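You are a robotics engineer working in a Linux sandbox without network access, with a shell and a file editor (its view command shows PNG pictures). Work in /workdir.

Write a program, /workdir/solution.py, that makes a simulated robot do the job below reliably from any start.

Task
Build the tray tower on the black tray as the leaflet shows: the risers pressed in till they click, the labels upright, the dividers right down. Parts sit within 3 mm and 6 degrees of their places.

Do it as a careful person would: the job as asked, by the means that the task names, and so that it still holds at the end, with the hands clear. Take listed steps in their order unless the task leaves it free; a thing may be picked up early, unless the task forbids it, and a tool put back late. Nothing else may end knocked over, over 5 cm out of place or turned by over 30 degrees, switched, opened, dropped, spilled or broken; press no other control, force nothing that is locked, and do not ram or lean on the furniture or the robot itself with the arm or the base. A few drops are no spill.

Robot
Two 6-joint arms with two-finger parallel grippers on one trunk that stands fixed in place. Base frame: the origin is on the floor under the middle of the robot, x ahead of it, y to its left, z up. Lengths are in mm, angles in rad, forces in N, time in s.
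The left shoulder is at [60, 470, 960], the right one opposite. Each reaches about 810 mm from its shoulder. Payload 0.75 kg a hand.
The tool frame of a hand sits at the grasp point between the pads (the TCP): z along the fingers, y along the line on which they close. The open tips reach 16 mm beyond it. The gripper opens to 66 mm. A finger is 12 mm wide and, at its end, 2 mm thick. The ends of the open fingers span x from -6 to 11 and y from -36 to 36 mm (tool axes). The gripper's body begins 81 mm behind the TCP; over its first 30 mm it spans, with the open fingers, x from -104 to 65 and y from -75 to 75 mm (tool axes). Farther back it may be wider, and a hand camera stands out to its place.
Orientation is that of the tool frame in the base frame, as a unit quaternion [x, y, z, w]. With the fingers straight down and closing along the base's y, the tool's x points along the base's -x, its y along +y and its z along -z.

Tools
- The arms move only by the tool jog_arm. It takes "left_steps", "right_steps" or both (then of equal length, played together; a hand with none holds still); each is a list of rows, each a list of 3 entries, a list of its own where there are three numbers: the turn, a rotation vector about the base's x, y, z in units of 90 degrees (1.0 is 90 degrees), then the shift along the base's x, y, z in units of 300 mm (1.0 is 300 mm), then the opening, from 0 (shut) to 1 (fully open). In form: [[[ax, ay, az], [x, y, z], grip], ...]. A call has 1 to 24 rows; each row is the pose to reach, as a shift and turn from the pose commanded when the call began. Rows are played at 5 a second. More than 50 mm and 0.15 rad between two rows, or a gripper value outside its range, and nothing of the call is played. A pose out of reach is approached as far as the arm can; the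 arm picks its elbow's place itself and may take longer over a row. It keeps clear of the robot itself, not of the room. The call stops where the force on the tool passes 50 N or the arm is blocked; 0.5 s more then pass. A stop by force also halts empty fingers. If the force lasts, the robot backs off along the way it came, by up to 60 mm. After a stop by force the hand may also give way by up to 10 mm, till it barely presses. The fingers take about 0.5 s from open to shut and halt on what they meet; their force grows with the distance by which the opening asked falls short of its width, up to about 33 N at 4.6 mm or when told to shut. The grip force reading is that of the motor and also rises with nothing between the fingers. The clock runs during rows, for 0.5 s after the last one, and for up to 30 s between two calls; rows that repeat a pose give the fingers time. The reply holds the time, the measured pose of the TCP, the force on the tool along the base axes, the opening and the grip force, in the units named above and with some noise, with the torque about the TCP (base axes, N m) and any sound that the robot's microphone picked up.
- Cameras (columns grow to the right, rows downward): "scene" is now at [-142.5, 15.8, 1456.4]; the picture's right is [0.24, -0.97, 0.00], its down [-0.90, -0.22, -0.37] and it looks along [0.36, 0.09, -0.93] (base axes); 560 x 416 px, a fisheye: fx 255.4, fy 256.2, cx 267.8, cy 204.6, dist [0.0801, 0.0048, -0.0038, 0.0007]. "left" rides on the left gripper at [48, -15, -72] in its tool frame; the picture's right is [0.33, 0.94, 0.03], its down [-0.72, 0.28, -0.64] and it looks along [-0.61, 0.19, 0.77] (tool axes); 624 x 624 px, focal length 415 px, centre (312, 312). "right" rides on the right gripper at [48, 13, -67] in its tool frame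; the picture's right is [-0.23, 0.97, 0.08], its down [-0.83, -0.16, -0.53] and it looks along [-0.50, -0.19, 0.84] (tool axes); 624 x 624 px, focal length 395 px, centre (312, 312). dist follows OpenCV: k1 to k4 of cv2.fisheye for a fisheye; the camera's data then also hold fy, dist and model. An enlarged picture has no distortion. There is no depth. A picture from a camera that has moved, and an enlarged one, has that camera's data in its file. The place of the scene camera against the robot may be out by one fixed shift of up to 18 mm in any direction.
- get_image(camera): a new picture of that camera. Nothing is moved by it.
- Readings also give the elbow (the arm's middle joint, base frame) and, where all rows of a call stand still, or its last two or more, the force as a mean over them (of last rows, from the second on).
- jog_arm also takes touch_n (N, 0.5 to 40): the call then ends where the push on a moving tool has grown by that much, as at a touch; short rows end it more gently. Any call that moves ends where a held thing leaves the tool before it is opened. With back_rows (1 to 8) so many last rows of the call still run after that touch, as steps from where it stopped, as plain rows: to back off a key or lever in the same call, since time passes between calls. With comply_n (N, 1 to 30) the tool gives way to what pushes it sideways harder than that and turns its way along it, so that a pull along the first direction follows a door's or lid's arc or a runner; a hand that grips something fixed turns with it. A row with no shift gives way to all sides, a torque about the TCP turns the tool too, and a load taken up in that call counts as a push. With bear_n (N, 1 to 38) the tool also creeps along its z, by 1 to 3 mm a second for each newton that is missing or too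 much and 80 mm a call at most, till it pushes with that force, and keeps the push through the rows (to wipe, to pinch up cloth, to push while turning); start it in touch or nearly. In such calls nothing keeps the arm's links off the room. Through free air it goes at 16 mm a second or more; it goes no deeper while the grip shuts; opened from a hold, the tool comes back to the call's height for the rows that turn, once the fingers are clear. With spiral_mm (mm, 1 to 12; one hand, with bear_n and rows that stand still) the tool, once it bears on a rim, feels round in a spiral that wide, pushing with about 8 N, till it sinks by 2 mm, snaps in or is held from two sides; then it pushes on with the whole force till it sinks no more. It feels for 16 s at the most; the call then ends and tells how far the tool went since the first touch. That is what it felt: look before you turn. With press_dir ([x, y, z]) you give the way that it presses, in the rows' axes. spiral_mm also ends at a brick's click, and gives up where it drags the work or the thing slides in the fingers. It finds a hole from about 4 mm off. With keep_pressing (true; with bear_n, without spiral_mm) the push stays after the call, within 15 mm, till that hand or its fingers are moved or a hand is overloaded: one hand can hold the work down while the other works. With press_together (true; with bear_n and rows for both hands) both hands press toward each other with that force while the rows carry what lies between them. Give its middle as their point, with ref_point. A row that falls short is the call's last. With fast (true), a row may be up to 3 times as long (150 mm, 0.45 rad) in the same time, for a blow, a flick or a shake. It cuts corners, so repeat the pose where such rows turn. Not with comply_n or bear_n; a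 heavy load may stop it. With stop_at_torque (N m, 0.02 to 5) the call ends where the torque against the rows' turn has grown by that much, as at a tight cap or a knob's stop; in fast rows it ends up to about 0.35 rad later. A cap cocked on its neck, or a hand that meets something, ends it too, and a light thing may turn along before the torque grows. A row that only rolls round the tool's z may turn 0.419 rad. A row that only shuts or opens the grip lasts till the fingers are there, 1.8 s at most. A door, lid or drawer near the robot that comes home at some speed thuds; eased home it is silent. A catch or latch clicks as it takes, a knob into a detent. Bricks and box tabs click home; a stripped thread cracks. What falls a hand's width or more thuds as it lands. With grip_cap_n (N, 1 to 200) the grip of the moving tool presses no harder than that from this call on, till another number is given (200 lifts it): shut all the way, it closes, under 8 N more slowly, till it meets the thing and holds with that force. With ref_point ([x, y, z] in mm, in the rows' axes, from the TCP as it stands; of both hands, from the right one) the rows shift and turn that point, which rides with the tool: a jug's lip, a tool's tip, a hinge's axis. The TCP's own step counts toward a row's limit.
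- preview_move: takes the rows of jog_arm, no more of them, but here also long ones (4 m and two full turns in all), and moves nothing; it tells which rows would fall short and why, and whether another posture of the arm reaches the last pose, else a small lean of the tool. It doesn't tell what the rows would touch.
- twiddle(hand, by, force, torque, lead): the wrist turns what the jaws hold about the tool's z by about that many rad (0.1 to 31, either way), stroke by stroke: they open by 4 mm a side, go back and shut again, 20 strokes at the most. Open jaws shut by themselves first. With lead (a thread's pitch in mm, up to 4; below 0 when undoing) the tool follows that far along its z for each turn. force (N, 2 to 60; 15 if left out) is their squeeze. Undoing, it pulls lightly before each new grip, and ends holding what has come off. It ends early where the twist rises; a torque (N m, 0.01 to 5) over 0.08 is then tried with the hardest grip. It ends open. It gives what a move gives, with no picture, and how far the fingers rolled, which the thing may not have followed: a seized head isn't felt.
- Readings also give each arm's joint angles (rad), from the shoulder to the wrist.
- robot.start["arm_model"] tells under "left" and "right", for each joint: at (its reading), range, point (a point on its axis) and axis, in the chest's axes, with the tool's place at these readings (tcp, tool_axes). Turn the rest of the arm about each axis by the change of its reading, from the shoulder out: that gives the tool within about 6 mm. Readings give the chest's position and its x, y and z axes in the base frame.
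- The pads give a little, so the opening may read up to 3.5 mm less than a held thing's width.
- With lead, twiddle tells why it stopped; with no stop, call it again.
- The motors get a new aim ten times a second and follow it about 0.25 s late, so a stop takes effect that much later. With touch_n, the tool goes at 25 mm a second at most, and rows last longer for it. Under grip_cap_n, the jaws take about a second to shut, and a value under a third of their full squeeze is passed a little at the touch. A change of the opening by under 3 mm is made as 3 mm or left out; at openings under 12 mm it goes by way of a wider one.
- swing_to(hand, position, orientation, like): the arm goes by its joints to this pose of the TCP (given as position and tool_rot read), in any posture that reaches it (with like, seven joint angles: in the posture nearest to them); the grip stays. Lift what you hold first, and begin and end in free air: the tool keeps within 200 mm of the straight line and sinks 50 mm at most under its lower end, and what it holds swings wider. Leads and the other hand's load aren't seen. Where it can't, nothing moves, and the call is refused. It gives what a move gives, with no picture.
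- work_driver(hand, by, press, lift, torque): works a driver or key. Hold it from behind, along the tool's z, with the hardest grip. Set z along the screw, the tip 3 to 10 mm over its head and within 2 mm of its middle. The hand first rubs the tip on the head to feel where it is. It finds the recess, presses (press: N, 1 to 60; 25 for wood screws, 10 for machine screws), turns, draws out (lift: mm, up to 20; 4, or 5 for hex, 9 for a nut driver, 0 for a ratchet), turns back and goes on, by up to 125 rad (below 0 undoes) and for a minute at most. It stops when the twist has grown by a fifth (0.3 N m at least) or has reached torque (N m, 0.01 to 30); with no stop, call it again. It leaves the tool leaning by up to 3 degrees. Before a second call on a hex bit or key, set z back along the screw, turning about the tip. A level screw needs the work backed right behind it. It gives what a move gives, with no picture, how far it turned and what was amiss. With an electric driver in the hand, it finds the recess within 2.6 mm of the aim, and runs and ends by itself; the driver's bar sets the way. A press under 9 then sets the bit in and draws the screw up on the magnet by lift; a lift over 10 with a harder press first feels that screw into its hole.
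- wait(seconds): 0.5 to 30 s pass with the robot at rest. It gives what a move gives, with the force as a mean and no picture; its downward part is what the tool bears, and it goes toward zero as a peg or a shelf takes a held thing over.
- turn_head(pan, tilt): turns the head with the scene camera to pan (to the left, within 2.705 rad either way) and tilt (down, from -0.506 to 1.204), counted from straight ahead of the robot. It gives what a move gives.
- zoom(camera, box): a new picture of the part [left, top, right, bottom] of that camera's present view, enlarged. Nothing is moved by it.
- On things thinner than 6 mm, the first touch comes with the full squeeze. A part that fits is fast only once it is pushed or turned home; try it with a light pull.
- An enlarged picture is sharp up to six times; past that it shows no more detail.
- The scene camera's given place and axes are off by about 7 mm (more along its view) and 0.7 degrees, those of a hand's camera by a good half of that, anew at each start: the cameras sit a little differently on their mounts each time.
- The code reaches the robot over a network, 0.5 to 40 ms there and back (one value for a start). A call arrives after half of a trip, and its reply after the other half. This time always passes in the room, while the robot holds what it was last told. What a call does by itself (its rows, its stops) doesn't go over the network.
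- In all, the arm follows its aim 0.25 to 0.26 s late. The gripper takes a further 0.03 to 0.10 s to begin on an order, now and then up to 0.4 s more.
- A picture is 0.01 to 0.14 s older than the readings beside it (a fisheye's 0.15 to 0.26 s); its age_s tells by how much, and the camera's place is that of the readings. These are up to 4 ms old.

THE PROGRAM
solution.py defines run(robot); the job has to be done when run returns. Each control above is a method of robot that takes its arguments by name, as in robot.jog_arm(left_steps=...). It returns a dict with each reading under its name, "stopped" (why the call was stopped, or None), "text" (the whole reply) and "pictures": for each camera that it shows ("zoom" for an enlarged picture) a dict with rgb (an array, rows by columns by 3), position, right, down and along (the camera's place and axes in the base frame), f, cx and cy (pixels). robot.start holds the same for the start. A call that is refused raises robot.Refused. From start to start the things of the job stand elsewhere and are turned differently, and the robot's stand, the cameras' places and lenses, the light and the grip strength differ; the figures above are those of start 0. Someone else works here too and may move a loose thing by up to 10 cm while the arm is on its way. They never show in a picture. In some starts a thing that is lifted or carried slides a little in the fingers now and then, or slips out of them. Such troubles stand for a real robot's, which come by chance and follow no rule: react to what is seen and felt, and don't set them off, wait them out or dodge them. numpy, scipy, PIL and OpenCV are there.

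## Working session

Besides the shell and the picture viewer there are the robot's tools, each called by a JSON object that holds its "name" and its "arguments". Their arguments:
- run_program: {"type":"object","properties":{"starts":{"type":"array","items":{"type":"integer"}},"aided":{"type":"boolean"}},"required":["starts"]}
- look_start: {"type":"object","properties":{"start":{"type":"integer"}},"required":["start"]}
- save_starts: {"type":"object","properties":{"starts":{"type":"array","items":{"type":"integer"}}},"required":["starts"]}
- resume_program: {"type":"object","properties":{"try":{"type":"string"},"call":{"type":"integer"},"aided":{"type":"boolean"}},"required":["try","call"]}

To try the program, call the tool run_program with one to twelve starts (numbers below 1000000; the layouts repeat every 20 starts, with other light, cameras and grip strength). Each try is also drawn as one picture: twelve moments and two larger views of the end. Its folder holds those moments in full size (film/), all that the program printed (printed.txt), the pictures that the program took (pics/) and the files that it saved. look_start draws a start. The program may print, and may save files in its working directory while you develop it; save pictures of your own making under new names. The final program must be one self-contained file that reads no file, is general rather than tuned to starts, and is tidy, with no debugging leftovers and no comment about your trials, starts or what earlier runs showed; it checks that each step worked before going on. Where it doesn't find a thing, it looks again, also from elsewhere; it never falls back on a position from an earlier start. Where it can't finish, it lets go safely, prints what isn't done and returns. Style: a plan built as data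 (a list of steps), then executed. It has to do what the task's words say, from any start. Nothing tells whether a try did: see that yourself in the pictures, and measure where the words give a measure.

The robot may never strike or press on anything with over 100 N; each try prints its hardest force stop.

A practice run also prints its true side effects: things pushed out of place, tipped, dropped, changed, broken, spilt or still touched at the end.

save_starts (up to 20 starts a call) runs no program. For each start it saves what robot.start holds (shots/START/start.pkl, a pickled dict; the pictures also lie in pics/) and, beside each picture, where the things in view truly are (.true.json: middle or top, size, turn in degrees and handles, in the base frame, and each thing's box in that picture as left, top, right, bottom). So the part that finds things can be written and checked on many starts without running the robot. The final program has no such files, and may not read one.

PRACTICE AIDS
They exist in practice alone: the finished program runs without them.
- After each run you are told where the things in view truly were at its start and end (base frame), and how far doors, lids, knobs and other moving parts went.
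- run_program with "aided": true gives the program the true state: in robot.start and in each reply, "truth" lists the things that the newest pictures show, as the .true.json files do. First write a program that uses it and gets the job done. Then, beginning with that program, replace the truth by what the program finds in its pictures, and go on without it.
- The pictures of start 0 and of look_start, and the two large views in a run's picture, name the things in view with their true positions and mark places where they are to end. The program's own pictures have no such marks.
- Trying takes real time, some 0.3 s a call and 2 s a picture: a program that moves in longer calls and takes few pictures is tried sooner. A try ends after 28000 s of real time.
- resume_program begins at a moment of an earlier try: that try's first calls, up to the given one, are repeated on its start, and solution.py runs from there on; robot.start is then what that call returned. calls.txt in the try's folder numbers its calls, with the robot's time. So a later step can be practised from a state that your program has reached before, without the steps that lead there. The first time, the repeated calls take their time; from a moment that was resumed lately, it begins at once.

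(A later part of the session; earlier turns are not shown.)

View /workdir/tmp/b.png

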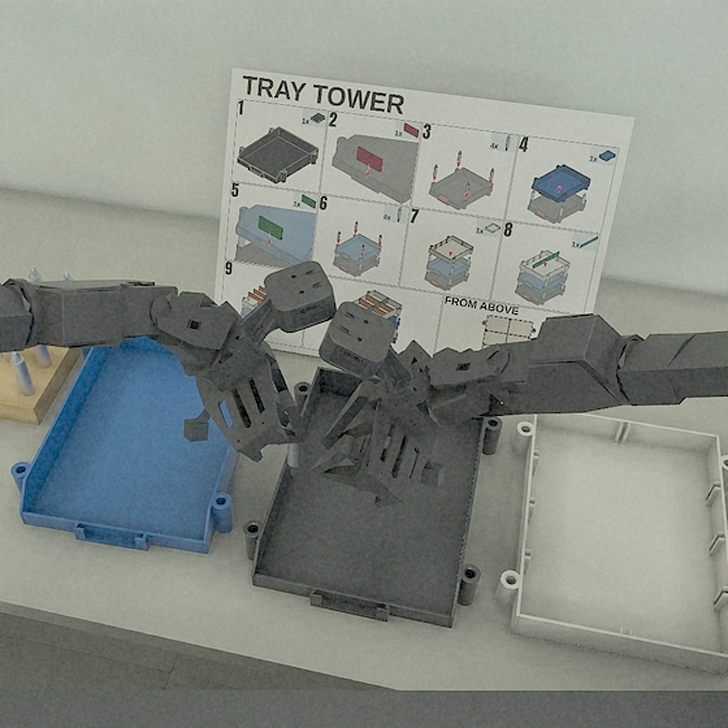

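```bash
cd /workdir && ls -la . src exp tmp | head -150 && wc -l src/*.py exp/*.py
```

```text
.:
total 108
drwxr-xr-x 11 agent agent  4096 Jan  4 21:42 .
drwxr-xr-x 22 root  root   4096 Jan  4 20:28 ..
drwxr-xr-x  2 agent agent  4096 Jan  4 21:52 __pycache__
-rwxr-xr-x  1 agent agent   179 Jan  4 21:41 build.sh
drwxr-xr-x 26 agent agent  4096 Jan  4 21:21 data
drwxr-xr-x  2 agent agent  4096 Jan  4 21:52 exp
drwxr-xr-x  2 agent agent  4096 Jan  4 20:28 pics
drwxr-xr-x 32 agent agent  4096 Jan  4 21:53 runs
drwxr-xr-x 22 agent agent  4096 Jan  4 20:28 shots
-rw-r--r--  1 agent agent 54082 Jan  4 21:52 solution.py
drwxr-xr-x  2 agent agent  4096 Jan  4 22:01 src
drwxr-xr-x  3 agent agent  4096 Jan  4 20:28 start0
drwxr-xr-x  2 agent agent  4096 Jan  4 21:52 tmp

exp:
total 32
drwxr-xr-x  2 agent agent 4096 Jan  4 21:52 .
drwxr-xr-x 11 agent agent 4096 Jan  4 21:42 ..
-rw-r--r--  1 agent agent 3446 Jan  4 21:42 common.py
-rw-r--r--  1 agent agent 1817 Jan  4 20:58 e1.py
-rw-r--r--  1 agent agent 1593 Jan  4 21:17 e2.py
-rw-r--r--  1 agent agent 2628 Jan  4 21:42 e3.py
-rw-r--r--  1 agent agent 4806 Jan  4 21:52 e4.py

src:
total 72
drwxr-xr-x  2 agent agent  4096 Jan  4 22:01 .
drwxr-xr-x 11 agent agent  4096 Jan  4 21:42 ..
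-rw-r--r--  1 agent agent  6638 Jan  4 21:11 a_geom.py
-rw-r--r--  1 agent agent  5186 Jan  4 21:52 b_shapes.py
-rw-r--r--  1 agent agent  4454 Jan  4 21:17 base0.py
-rw-r--r--  1 agent agent 13393 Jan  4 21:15 c_vision.py
-rw-r--r--  1 agent agent  3010 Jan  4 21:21 d_kin.py
-rw-r--r--  1 agent agent  7450 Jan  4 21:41 e_world.py
-rw-r--r--  1 agent agent  7141 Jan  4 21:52 f_arm.py
-rw-r--r--  1 agent agent  3027 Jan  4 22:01 z_dev.py

tmp:
total 11080
drwxr-xr-x  2 agent agent    4096 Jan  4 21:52 .
drwxr-xr-x 11 agent agent    4096 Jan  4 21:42 ..
-rw-r--r--  1 agent agent 2239765 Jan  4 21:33 a.png
-rw-r--r--  1 agent agent  808383 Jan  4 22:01 b.png
-rw-r--r--  1 agent agent    2452 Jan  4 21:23 ba.py
-rw-r--r--  1 agent agent    1347 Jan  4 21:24 ba_f.py
-rw-r--r--  1 agent agent     831 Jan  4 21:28 ba_t.log
-rw-r--r--  1 agent agent    2226 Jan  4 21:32 ba_t.py
-rw-r--r--  1 agent agent 1556229 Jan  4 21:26 c.png
-rw-r--r--  1 agent agent    3442 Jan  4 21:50 dev.py
-rwxr-xr-x  1 agent agent     546 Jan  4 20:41 m.py
-rw-r--r--  1 agent agent 3315008 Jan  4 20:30 m0.png
-rw-r--r--  1 agent agent 3339096 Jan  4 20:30 m1.png
-rw-r--r--  1 agent agent     308 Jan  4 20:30 mont.py
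-rw-r--r--  1 agent agent    2945 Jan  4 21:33 pshapes.py
-rw-r--r--  1 agent agent     397 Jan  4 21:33 pt.pkl
-rw-r--r--  1 agent agent    1537 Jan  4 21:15 t1.py
-rw-r--r--  1 agent agent    1304 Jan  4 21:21 t2.py
-rw-r--r--  1 agent agent    1670 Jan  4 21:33 t3.py
-rw-r--r--  1 agent agent    3294 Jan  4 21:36 t4.py
-rw-r--r--  1 agent agent    1003 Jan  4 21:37 t5.py
-rw-r--r--  1 agent agent    1102 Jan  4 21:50 t6.py
-rw-r--r--  1 agent agent     885 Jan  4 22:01 t7.py
-rw-r--r--  1 agent agent    1707 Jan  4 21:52 t8.py
  169 src/a_geom.py
  102 src/b_shapes.py
   78 src/base0.py
  258 src/c_vision.py
   55 src/d_kin.py
  177 src/e_world.py
  139 src/f_arm.py
   49 src/z_dev.py
   44 exp/common.py
   26 exp/e1.py
   27 exp/e2.py
   33 exp/e3.py
   57 exp/e4.py
 1214 total
```

```bash
cd /workdir && cat src/a_geom.py src/b_shapes.py
```

```text
import cv2
import numpy as np
from scipy.spatial import ConvexHull
from scipy.spatial.transform import Rotation

DEG = np.pi / 180
X, Y, Z = np.eye(3)
norm = np.linalg.norm
inv = np.linalg.inv


# ---------------------------------------------------------------------------
# Poses: 4 x 4 matrices, lengths in mm
# ---------------------------------------------------------------------------

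def pose(rotation=None, position=(0, 0, 0)):
    out = np.eye(4)
    out[:3, 3] = position
    if rotation is not None:
        out[:3, :3] = rotation
    return out


def rotation_of(vector):
    return cv2.Rodrigues(np.array(vector, float))[0]


def vector_of(rotation):
    return Rotation.from_matrix(rotation).as_rotvec()


def shift(x=0.0, y=0.0, z=0.0):
    return pose(position=(x, y, z))


def turn(axis, angle):
    return pose(rotation_of(axis * angle))


def carry(frame, points):
    """Points given in a frame, in the axes that the frame itself is given in."""
    return np.asarray(points, float) @ frame[:3, :3].T + frame[:3, 3]


def nudged(frame, twist):
    """The frame shifted by twist[:3] and turned about its own origin by twist[3:]."""
    return pose(rotation_of(twist[3:]) @ frame[:3, :3], frame[:3, 3] + twist[:3])


def twist_to(goal, frame):
    """The twist that nudges the frame into the goal."""
    return np.r_[goal[:3, 3] - frame[:3, 3], vector_of(goal[:3, :3] @ frame[:3, :3].T)]


def yaw_of(frame):
    return np.arctan2(frame[1, 0], frame[0, 0])


def lean_of(frame):
    return np.arccos(np.clip(frame[2, 2], -1, 1))


def wrapped(angle):
    return (angle + np.pi) % (2 * np.pi) - np.pi


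def unit(vectors):
    return vectors / np.maximum(norm(vectors, axis=-1, keepdims=True), 1e-12)


# ---------------------------------------------------------------------------
# Shapes: unions of convex solids, with the edges that a camera can see
# ---------------------------------------------------------------------------

class Shape:
    SPACING = 2.0

    def __init__(self, material):
        self.material = material
        self.solids = []
        self.creases = []
        self.marks = []
        self.flanks = []

    def count(self, length):
        return max(1, int(round(length / self.SPACING)))

    def along(self, start, end):
        n = self.count(norm(end - start))
        return start + (np.arange(n)[:, None] + 0.5) / n * (end - start)

    def solid(self, corners):
        corners = np.array(corners, float)
        planes = np.unique(ConvexHull(corners).equations.round(5), axis=0)
        self.solids.append((corners, planes))
        return self

    def line(self, start, end):
        start, end = np.array(start, float), np.array(end, float)
        points = self.along(start, end)
        self.marks.append(np.c_[points, np.tile((end - start) / len(points), (len(points), 1))])

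    def ring(self, x, y, z, radius):
        n = self.count(3 * np.pi * radius)
        cos, sin = np.cos(np.arange(n) * 2 * np.pi / n), np.sin(np.arange(n) * 2 * np.pi / n)
        step = 2 * np.pi * radius / n
        self.marks.append(np.c_[x + radius * cos, y + radius * sin, np.full(n, z),
                                -step * sin, step * cos, np.zeros(n)])

    def prism(self, outline, axis, low, high):
        """A convex outline in the other two coordinates, drawn out along an axis."""
        low, high = sorted((low, high))
        lower = np.insert(np.array(outline, float), axis, low, axis=1)
        upper = np.insert(np.array(outline, float), axis, high, axis=1)
        up = np.eye(3)[axis]
        sides = unit(np.cross(np.roll(lower, -1, 0) - lower, up))
        sides *= np.sign(sides[0] @ (lower[0] - lower.mean(0)))
        for i in range(len(lower)):
            j = (i + 1) % len(lower)
            self.creases += [(lower[i], lower[j], sides[i], -up), (upper[i], upper[j], sides[i], up)]
            if sides[i] @ sides[j] < 0.8:
                self.creases.append((lower[j], upper[j], sides[i], sides[j]))
        return self.solid(np.r_[lower, upper])

    def box(self, x0, x1, y0, y1, z0, z1):
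        return self.prism([(x0, y0), (x1, y0), (x1, y1), (x0, y1)], 2, z0, z1)

    def lathe(self, x, y, profile):
        """A convex body of revolution about an upright axis; the profile lists (radius, z)."""
        profile = np.array(profile, float)
        for start, end in zip(profile, profile[1:]):
            samples = self.along(start, end)
            self.flanks.append(np.c_[np.tile((x, y), (len(samples), 1)), samples,
                                     np.tile((end - start) / len(samples), (len(samples), 1))])
        return self.solid([(x + r * np.cos(a), y + r * np.sin(a), z)
                           for r, z in profile for a in np.arange(12) * 30 * DEG])

    def finish(self):
        """Keeps of the solids' edges what no neighbouring solid covers or continues."""
        edges = [np.zeros((0, 6))] + self.marks
        probes = [np.full((sum(map(len, edges)), 2, 3), 1e6)]
        for start, end, first, second in self.creases:
            points = self.along(start, end)
            edges.append(np.c_[points, np.tile((end - start) / len(points), (len(points), 1))])
            aside = [0.3 * a - 0.1 * unit(b - a * (a @ b)) for a, b in ((first, second), (second, first))]
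            probes.append(points[:, None] + np.array(aside))
        self.free = (self.distance(np.concatenate(probes).reshape(-1, 3)) > 0).reshape(-1, 2).all(1)
        self.all_edges = np.concatenate(edges)
        self.edges = self.all_edges[self.free]
        self.flanks = np.concatenate([np.zeros((0, 6))] + self.flanks)
        self.corners = np.concatenate([corners for corners, _ in self.solids])
        self.low, self.high = self.corners.min(0), self.corners.max(0)
        return self

    def distance(self, points):
        """A lower bound on each point's distance from the shape; negative inside."""
        return np.min([(points @ planes[:, :3].T + planes[:, 3]).max(1) for _, planes in self.solids], axis=0)

    def contour(self, eye):
        """Edge samples as rows of point and step, with the flanks of round parts as seen from the eye."""
        x, y, r, z, dr, dz = self.flanks.T
        cos = (r + dr / dz * (eye[2] - z)) / np.maximum(np.hypot(eye[0] - x, eye[1] - y), 1e-6)
        bearing = np.arctan2(eye[1] - y, eye[0] - x)
        rows = [self.edges]
        for side in (-1, 1):
            a = bearing + side * np.arccos(np.clip(cos, -1, 1))
            rows.append(np.c_[x + r * np.cos(a), y + r * np.sin(a), z,
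                              dr * np.cos(a), dr * np.sin(a), dz][abs(cos) < 0.97])
        return np.concatenate(rows)


# ---------------------------------------------------------------------------
# The kit and the robot as shapes. The kit's common scale is measured at run time.
# A part's origin is the middle of its foot; x runs along its length, for a tray from front to back.
# ---------------------------------------------------------------------------

HALF_LENGTH, HALF_WIDTH, WALL, FLOOR = 118.0, 88.0, 2.7, 3.0
MEMO_HEIGHT, FRONT_HEIGHT, PEN_HEIGHT = 39.1, 17.2, 31.1
SOCKETS = [(x, y) for x in (85.1, -85.1) for y in (-94.55, 94.55)]
NOTCHES = (56.07, 0.0, -56.07)
PLATE_HEIGHT, PLATE_HALF = 28.0, 1.5
RISER_LENGTH, RISER_RADIUS, PIN_RADIUS, LOWER_SHOULDER, UPPER_SHOULDER = 74.7, 6.55, 3.8, 17.9, 63.7
RACK_HEIGHT = 26.0
RACK_HOLES = [(x, y) for x in (-60.0, -20.0, 20.0, 60.0) for y in (-18.9, 18.9)]


def with_sockets(shape, height):
    for x, y in SOCKETS:
        shape.lathe(x, y, [(8.95, 0), (8.95, height)])
        for z, radius in ((0, 8.95), (height, 8.95), (height - 1, 4.0)):
            shape.ring(x, y, z, radius)
    return shape.finish()


def memo_tray(material):
    shape, front, back = Shape(material), -HALF_LENGTH, HALF_LENGTH
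    shape.box(front, back, -HALF_WIDTH, HALF_WIDTH, 0, FLOOR)
    shape.box(back - WALL, back, -HALF_WIDTH, HALF_WIDTH, FLOOR, MEMO_HEIGHT)
    shape.box(front, front + WALL, WALL - HALF_WIDTH, HALF_WIDTH - WALL, FLOOR, FRONT_HEIGHT)
    shape.box(front - 7, front, -34, 34, 0, FLOOR)
    flank = [(front, FLOOR), (back - WALL, FLOOR), (back - WALL, MEMO_HEIGHT),
             (front + 22.3, MEMO_HEIGHT), (front, FRONT_HEIGHT)]
    for side in (-1, 1):
        shape.prism(flank, 1, side * HALF_WIDTH, side * (HALF_WIDTH - WALL))
        shape.box(front - 3.95, front, side * 30.6, side * 34, FLOOR, 17.5)
        shape.box(front - 7, front - 3.95, side * 24.1, side * 34, FLOOR, 16.3)
    return with_sockets(shape, MEMO_HEIGHT)


def pen_tray():
    shape, length, width = Shape("white"), HALF_LENGTH - WALL, HALF_WIDTH - WALL
    shape.box(-HALF_LENGTH, HALF_LENGTH, -HALF_WIDTH, HALF_WIDTH, 0, FLOOR)
    for side in (-1, 1):
        shape.box(side * HALF_LENGTH, side * length, -HALF_WIDTH, HALF_WIDTH, FLOOR, PEN_HEIGHT)
        shape.box(-length, length, side * HALF_WIDTH, side * width, FLOOR, PEN_HEIGHT)
        for cheek in (-1, 1):
            rib = np.array([(1.85, FLOOR), (5.1, FLOOR), (5.1, 30.2), (3.35, 30.2), (1.85, 26.2)]) * (cheek, 1)
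            shape.prism(rib, 0, side * length, side * (length - 5.15))
            for x in NOTCHES:
                shape.prism(rib + (x, 0), 1, side * width, side * (width - 5.15))
    return with_sockets(shape, PEN_HEIGHT)


def plate(material, length, notches=(), web=(0, PLATE_HEIGHT)):
    """An upright plate; of each notch only the web between two heights is left."""
    shape = Shape(material)
    ends = [-length / 2] + [x + side * 1.85 for x in sorted(notches) for side in (-1, 1)] + [length / 2]
    for i, (start, end) in enumerate(zip(ends, ends[1:])):
        shape.box(start, end, -PLATE_HALF, PLATE_HALF, *(web if i % 2 else (0, PLATE_HEIGHT)))
    return shape.finish()


def riser():
    shape = Shape("steel")
    shape.lathe(0, 0, [(2.9, 0), (3.97, 1.8), (3.97, LOWER_SHOULDER)])
    shape.lathe(0, 0, [(RISER_RADIUS, LOWER_SHOULDER), (RISER_RADIUS, UPPER_SHOULDER)])
    shape.lathe(0, 0, [(PIN_RADIUS, UPPER_SHOULDER), (PIN_RADIUS, 70.6), (2.0, RISER_LENGTH)])
    for z, radius in ((0, 2.9), (LOWER_SHOULDER, RISER_RADIUS), (UPPER_SHOULDER, RISER_RADIUS), (RISER_LENGTH, 2.0)):
        shape.ring(0, 0, z, radius)
    return shape.finish()


def block(length, width, height):
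    return Shape("wood").box(-length / 2, length / 2, -width / 2, width / 2, 0, height).finish()


def finger_edges(side):
    """The edges that a hand camera sees of a finger whose tip lies at y = 0 of the tool."""
    shape = Shape("black")
    near_tip, far_tip, near_nail, far_nail, far_root, near_root, back, window, far_sill, near_sill = np.array([
        (7.95, -0.06, 15.79), (-2.09, -0.06, 15.34), (7.66, 1.61, 16.31), (-2.09, 1.61, 15.34),
        (-23.88, 6.11, -44.54), (19.59, 6.11, -44.37), (13.81, 15.2, -14.39),
        (1.57, 1.84, -1.79), (-13.73, 6.11, -44.5), (9.95, 6.11, -44.41)]) * (1, side, 1)
    for start, end in ((near_tip, far_tip), (near_tip, near_nail), (far_tip, far_root), (near_nail, back),
                       (near_tip, near_root), (window, far_sill), (window, near_sill)):
        shape.line(start, end)
    return shape.solid([near_tip, far_tip, near_nail, far_nail, far_root, near_root, back,
                        far_root + (0, side * 8, 0), near_root + (-3, side * 16, 0)]).finish()


def finger(side):
    shape = Shape("robot")
    shape.solid([(x, side * y, 16.4) for x in (-2.6, 8.5) for y in (-0.4, 2)]
                + [(x, side * y, -60) for x in (-30, 24) for y in (7, 37)])
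    shape.solid([(x, side * y, z) for x, z in ((16, -20), (28, -36), (28, -85), (-36, -85), (-30, -60)) for y in (6, 34)])
    return shape.finish()


def palm():
    shape = Shape("robot").box(-45, 28, -64, 64, -115, -81).box(-32, 32, -34, 34, -225, -115)
    return shape.box(-104, -45, -28, 28, -135, -81).box(28, 70, -32, 32, -100, -68).finish()
```

```bash
cd /workdir && cat src/c_vision.py src/d_kin.py
```

```text
# ---------------------------------------------------------------------------
# Pictures, and fitting shapes to their edges
# ---------------------------------------------------------------------------

# Weights on log red, green and blue that are higher on a material than around it.
TINTS = {
    "black": (-0.33, -0.34, -0.33),
    "blue": (-1.0, 0.0, 1.0),
    "red": (1.0, -1.0, 0.0),
    "green": (-1.0, 1.0, 0.0),
    "teal": (-1.0, 0.7, 0.3),
    "orange": (1.1, -0.7, -0.3),
    "wood": (1.0, 0.0, -1.0),
}


class View:
    """An undistorted picture with its camera's data and its edges."""
    BINS = 16

    def __init__(self, picture):
        self.rgb = np.asarray(picture["rgb"])
        self.size = np.array(self.rgb.shape[1::-1])
        self.focal = float(picture["f"])
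        self.centre = np.array([picture["cx"], picture["cy"]]) - 0.5
        axes = np.c_[picture["right"], picture["down"], picture["along"]]
        self.stated = pose(Rotation.from_matrix(axes).as_matrix(), picture["position"])
        self.fine = cv2.GaussianBlur(self.rgb.astype(np.float32), (0, 0), 0.6)
        self.soft = cv2.GaussianBlur(self.rgb.astype(np.float32), (0, 0), 1.0)
        self.logs = np.log(self.soft + 12)
        self.grain = max(0.15, float(np.median(norm(np.diff(self.fine[::3], axis=1), axis=2))))
        self.maps = {}

    def project(self, points):
        return points[..., :2] / np.maximum(points[..., 2:], 1.0) * self.focal + self.centre

    def rays(self, pixels):
        return np.c_[(pixels - self.centre) / self.focal, np.ones(len(pixels))]

    def inside(self, pixels, margin=0):
        return ((pixels >= margin) & (pixels <= self.size - 1 - margin)).all(-1)

    @staticmethod
    def sample(image, pixels):
        grid = pixels.reshape(len(pixels), -1, 2).astype(np.float32)
        values = cv2.remap(image, grid, None, cv2.INTER_LINEAR, borderMode=cv2.BORDER_REPLICATE)
        return values.reshape(pixels.shape[:-1] + image.shape[2:])

    def edge_distances(self, material):
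        """For each direction, every pixel's distance to the next edge that bounds the material that way.

        Without a material any edge counts, whichever of its sides is the brighter.
        """
        if material not in self.maps:
            image = self.logs @ np.float32(TINTS[material])[:, None] if material else np.sqrt(self.soft + 12)
            gx, gy = (cv2.Sobel(image, cv2.CV_32F, *order, scale=1 / 8).reshape(image.shape)
                      for order in ((1, 0), (0, 1)))
            best = (gx * gx + gy * gy).argmax(2)[..., None]
            gx, gy = (np.take_along_axis(g, best, 2)[..., 0] for g in (gx, gy))
            floor = max(0.015 if material else 0.04, 2.0 * np.median(np.hypot(gx, gy)[::3, ::3]))
            edges = cv2.Canny(np.int16(gx * 50 / floor), np.int16(gy * 50 / floor), 50, 100, L2gradient=True)
            rows, columns = np.nonzero(edges)
            facing = np.arctan2(gy[rows, columns], gx[rows, columns])
            planes = []
            for k in range(self.BINS if material else self.BINS // 2):
                agree = np.cos(facing - k * 2 * np.pi / self.BINS)
                chosen = (agree if material else abs(agree)) > np.cos(22 * DEG)
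                blank = np.ones(edges.shape, np.uint8)
                blank[rows[chosen], columns[chosen]] = 0
                far = cv2.distanceTransform(blank, cv2.DIST_L2, 3)
                planes.append(np.pad(np.uint8(np.minimum(far, 127) * 2)[1:-1, 1:-1], 1, constant_values=255))
            self.maps[material] = np.array(planes)
        return self.maps[material]


def first_hits(view, shapes, frames, pixels):
    """For each pixel the depth and index of the first shape on its ray, -1 where there is none."""
    rays = view.rays(pixels)
    depth, owner = np.full(len(rays), np.inf), np.full(len(rays), -1)

    def within(corners, chosen):
        if corners[:, 2].max() < 1:
            return chosen[:0]
        if corners[:, 2].min() < 1:
            return chosen
        box, at = view.project(corners), pixels[chosen]
        return chosen[((at >= box.min(0)) & (at <= box.max(0))).all(1)]

    for index, (shape, frame) in enumerate(zip(shapes, frames)):
        near = within(carry(frame, shape.corners), np.arange(len(rays)))
        if not len(near):
            continue
        back = inv(frame)
        for corners, planes in shape.solids:
            chosen = within(carry(frame, corners), near)
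            if not len(chosen):
                continue
            slope = (planes[:, :3] @ back[:3, :3]) @ rays[chosen].T + 1e-12
            cut = -(planes[:, :3] @ back[:3, 3] + planes[:, 3] + 0.05)[:, None] / slope
            enter = np.where(slope < 0, cut, -np.inf).max(0)
            hit = (enter < np.where(slope > 0, cut, np.inf).min(0)) & (enter > 0) & (enter < depth[chosen])
            depth[chosen[hit]], owner[chosen[hit]] = enter[hit], index
    return depth, owner


class Sight:
    """What one picture should show: shapes, of which the first few are matched and the rest only hide them.

    arrange(x) gives the shapes' frames in the camera's axes for the unknowns x.
    """

    def __init__(self, view, shapes, arrange, matched):
        self.view, self.shapes, self.arrange, self.matched = view, shapes, arrange, matched

    def select(self, x):
        """Chooses the edge samples that are in plain view."""
        view, frames = self.view, self.arrange(x)
        rows = [shape.contour(inv(frame)[:3, 3]) for shape, frame in zip(self.shapes[:self.matched], frames)]
        self.owner = np.concatenate([np.full(len(r), i) for i, r in enumerate(rows)])
        self.rows = np.concatenate(rows)
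        self.sign = np.ones(len(self.rows))
        points, pixels, normals, lengths = self.image_of(frames)
        keep = np.nonzero((points[:, 2] > 15) & view.inside(pixels, 4) & (lengths > 0.25))[0]
        depth, _ = first_hits(view, self.shapes, frames, pixels[keep])
        keep = keep[depth > points[keep, 2] - 0.4]
        stride = max(1, int(np.ceil(len(keep) / 1500)))
        keep = keep[::stride]
        beside = np.r_[pixels[keep] + 1.2 * normals[keep], pixels[keep] - 1.2 * normals[keep]]
        materials = np.array([shape.material for shape in self.shapes] + [""])
        ahead, behind = materials[first_hits(view, self.shapes, frames, beside)[1]].reshape(2, -1)
        self.rows, self.owner = self.rows[keep], self.owner[keep]
        own = materials[self.owner]
        self.outline = (ahead == own) != (behind == own)
        self.sign = np.where(ahead == own, 1.0, -1.0)
        other = np.where(ahead == own, behind, ahead)
        tinted = self.outline & np.isin(own, list(TINTS)) & ~np.isin(other, ("steel", "robot"))
        self.tint = np.where(tinted, own, "")
        self.length = np.minimum(lengths[keep], 8.0) * stride
        self.weight = self.length * np.where(self.outline | (own == "white"), 1.0, 0.4)

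    def placed(self, frames):
        frames = np.array(frames[:self.matched])[self.owner]
        return np.einsum("nij,nj->ni", frames[:, :3, :3], self.rows[:, :3]) + frames[:, :3, 3], frames

    def image_of(self, frames):
        points, each = self.placed(frames)
        pixels = self.view.project(points)
        steps = np.einsum("nij,nj->ni", each[:, :3, :3], self.rows[:, 3:6])
        steps = (self.view.project(points + 0.01 * steps) - pixels) * 100
        return points, pixels, unit(steps[:, ::-1] * (-1, 1)) * self.sign[:, None], norm(steps, axis=1)

    def linearise(self, x):
        _, self.pixels, self.normals, _ = self.image_of(self.arrange(x))
        moved = [self.view.project(self.placed(self.arrange(x + step))[0]) for step in np.eye(len(x)) * 1e-3]
        self.motion = (np.stack(moved, -1) - self.pixels[..., None]) * 1e3

    def closeness(self, steps, tolerance):
        """For each step in the unknowns, the weight of the samples that come to lie near a fitting edge."""
        view, total = self.view, np.zeros(len(steps))
        worth = np.float32(1 / (1 + (np.arange(256) / 2 / tolerance) ** 2))
        worth[255] = 0.25
        stride = max(1, len(self.rows) // 250)
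        for material in np.unique(self.tint):
            chosen = np.nonzero(self.tint == material)[0][::stride]
            maps = view.edge_distances(material)
            facing = np.arctan2(self.normals[chosen, 1], self.normals[chosen, 0])
            index = np.int32(np.round(facing * view.BINS / (2 * np.pi))) % len(maps)
            for axis in (1, 0):
                at = np.float32(steps) @ np.float32(self.motion[chosen, axis].T)
                at += np.float32(self.pixels[chosen, axis] + 0.5)
                index = index * np.int32(view.size[axis]) + np.clip(at, 0, view.size[axis] - 1, out=at).astype(np.int32)
            total += worth.take(maps.take(index)) @ np.float32(self.weight[chosen]) * stride
        return total

    def match(self, tolerance):
        """For each sample, how far along its normal the picture's edge lies and how clear that edge is."""
        view, reach = self.view, np.arange(-5.0, 5.01, 0.5)
        across = self.pixels[:, None] + reach[:, None] * self.normals[:, None]
        along = (self.normals[:, ::-1] * (-1, 1))[:, None]
        profile = np.mean([view.sample(view.fine, across + k * along) for k in (-2, -1, 0, 1, 2)], axis=0)
        slope = norm(profile[:, 3:] - profile[:, :-3], axis=2) / 1.5
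        rise = np.log((profile[:, 3:] + 12) / (profile[:, :-3] + 12))
        fitting = np.ones(slope.shape, bool)
        for material in set(self.tint) - {""}:
            fitting[self.tint == material] = rise[self.tint == material] @ TINTS[material] > 0
        before, at, after = slope[:, :-2], slope[:, 1:-1], slope[:, 2:]
        offsets = reach[2:-3] + 0.25 + 0.25 * (after - before) / np.maximum(2 * at - before - after, 1e-6)
        clear = at ** 2 / (at ** 2 + (1.2 * view.grain + 1.0) ** 2)
        clear *= (at >= before) & (at > after) & fitting[:, 1:-1]
        best = (clear * at ** 0.5 / (1 + (offsets / tolerance) ** 2)).argmax(1)[:, None]
        self.clear = np.take_along_axis(clear, best, 1)[:, 0]
        self.offset = np.clip(np.take_along_axis(offsets, best, 1)[:, 0], -5, 5)


class Fit:
    """The unknowns x, standard normal beforehand, that lay the shapes of the sights on the pictures' edges."""
    TRUST = 80.0

    def __init__(self, sights, size, tries=1500, start=None):
        self.x = np.zeros(size) if start is None else np.array(start, float)
        self.covariance, self.support, self.seen = np.eye(size), 0.0, 0.0
        self.sights = sights
        if tries and self.prepare():
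            self.search(tries)
        if self.prepare():
            self.refine()

    def prepare(self):
        for sight in self.sights:
            sight.select(self.x)
        self.sights = [sight for sight in self.sights if len(sight.rows) > 4]
        for sight in self.sights:
            sight.linearise(self.x)
        return bool(self.sights)

    def search(self, tries):
        """Draws guesses at random and scatters the best of them again, ever more narrowly."""
        random, size = np.random.default_rng(0), len(self.x)
        total = sum(sight.weight.sum() for sight in self.sights)
        metric = sum(np.einsum("n,nai,naj->ij", s.weight, s.motion, s.motion) for s in self.sights) / total
        gains, axes = np.linalg.eigh(metric)
        gains = np.sqrt(np.maximum(gains, 1e-9))
        steps = np.r_[np.zeros((1, size)), random.normal(size=(2 * tries, size)) * 1.2]
        spread = max(gains.max() / 3, 1.5)
        while True:
            score = sum(sight.closeness(steps, np.clip(spread, 1.2, 8.0)) for sight in self.sights) / total
            best = steps[np.argsort(0.5 * ((steps + self.x) ** 2).sum(1) - self.TRUST * score)[:30]]
            if spread < 0.7:
                break
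            spread *= 0.7
            scatter = random.normal(size=(tries // 2, size)) * np.minimum(spread / gains, 0.5)
            steps = np.r_[best, best[np.arange(len(scatter)) % len(best)] + scatter @ axes.T]
        self.x = self.x + best[0]

    def refine(self):
        for tolerance in (2.0, 1.3, 1.0, 0.8):
            slopes, offsets, weights = [], [], []
            for sight in self.sights:
                if tolerance < 2:
                    sight.linearise(self.x)
                sight.match(1.5 * tolerance)
                slopes.append(np.einsum("na,nai->ni", sight.normals, sight.motion))
                offsets.append(sight.offset)
                weights.append(sight.weight * sight.clear / (8 + sight.weight.sum() / 300))
            slopes, offsets, weights = map(np.concatenate, (slopes, offsets, weights))
            step = np.zeros(len(self.x))
            for _ in range(4):
                robust = weights / (1 + ((offsets - slopes @ step) / tolerance) ** 2) ** 2
                self.covariance = inv(np.eye(len(step)) + (slopes.T * robust) @ slopes)
                step = self.covariance @ ((slopes.T * robust) @ offsets - self.x)
            self.x = self.x + step
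        for sight in self.sights:
            left = sight.offset - np.einsum("na,nai->ni", sight.normals, sight.motion) @ step
            sight.found = (abs(left) < 1.0) & (sight.clear > 0.5)
        self.seen = sum(sight.weight.sum() for sight in self.sights)
        self.support = sum(sight.weight @ sight.found for sight in self.sights) / self.seen


# ---------------------------------------------------------------------------
# Kinematics of one arm
# ---------------------------------------------------------------------------

class Chain:
    """Six joints: swing, shoulder, elbow, forearm roll, wrist and tool roll, counted alike for both arms."""
    AXES = np.array([Z, Y, Y, Z, Y, Z])
    MOVING = [0, 1, 3, 4, 5, 6]

    def __init__(self, model, chest):
        points = np.array(model["point"]) + chest
        self.shoulder = points[1]
        self.forearm = norm(points[5] - points[3])
        self.hand = norm(np.array(model["tcp"]) + chest - points[5])
        stated = np.array(model["axis"])[self.MOVING]
        rotation, self.signs = np.eye(3), np.ones(6)
        for j, angle in enumerate(np.array(model["at"])[self.MOVING]):
            self.signs[j] = np.sign(stated[j] @ rotation @ self.AXES[j])
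            rotation = rotation @ rotation_of(self.AXES[j] * angle * self.signs[j])
            if j == 1:
                self.upper = (rotation.T @ (points[3] - points[1])) * (1, 0, 1)
        self.limits = np.sort(np.array(model["range"])[self.MOVING] * self.signs[:, None])
        self.links = np.array([0 * Z, self.upper, self.forearm * Z, 0 * Z, 0 * Z, self.hand * Z])

    def forward(self, angles):
        """The tool's pose, and each joint's place and axis."""
        rotation, point, points, axes = np.eye(3), self.shoulder, [], []
        for axis, angle, link in zip(self.AXES, angles, self.links):
            points.append(point)
            axes.append(rotation @ axis)
            rotation = rotation @ rotation_of(axis * angle)
            point = point + rotation @ link
        return pose(rotation, point), np.array(points), np.array(axes)

    def jacobian(self, angles):
        tool, points, axes = self.forward(angles)
        return np.c_[np.cross(axes, tool[:3, 3] - points), axes].T

    def stretch(self, tool):
        """The distance from the shoulder to the wrist, as a share of the greatest."""
        return norm(carry(tool, -self.hand * Z) - self.shoulder) / (norm(self.upper) + self.forearm)

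    def inverse(self, tool):
        """Joint angles with the elbow up; out of reach, those of the straight arm."""
        x, y, z = carry(tool, -self.hand * Z) - self.shoulder
        upper, span = norm(self.upper), np.sqrt(x * x + y * y + z * z)
        crank = np.arctan2(self.upper[0], self.upper[2])
        bend = np.arccos(np.clip((span ** 2 - upper ** 2 - self.forearm ** 2) / (2 * upper * self.forearm), -1, 1))
        lift = np.arctan2(self.forearm * np.sin(bend), upper + self.forearm * np.cos(bend))
        swing, shoulder, elbow = np.arctan2(y, x), np.arctan2(np.hypot(x, y), z) - lift - crank, bend + crank
        rest = (rotation_of(swing * Z) @ rotation_of((shoulder + elbow) * Y)).T @ tool[:3, :3]
        return np.array([swing, shoulder, elbow, np.arctan2(rest[1, 2], rest[0, 2]),
                         np.arccos(np.clip(rest[2, 2], -1, 1)), np.arctan2(rest[2, 1], -rest[2, 0])])
```

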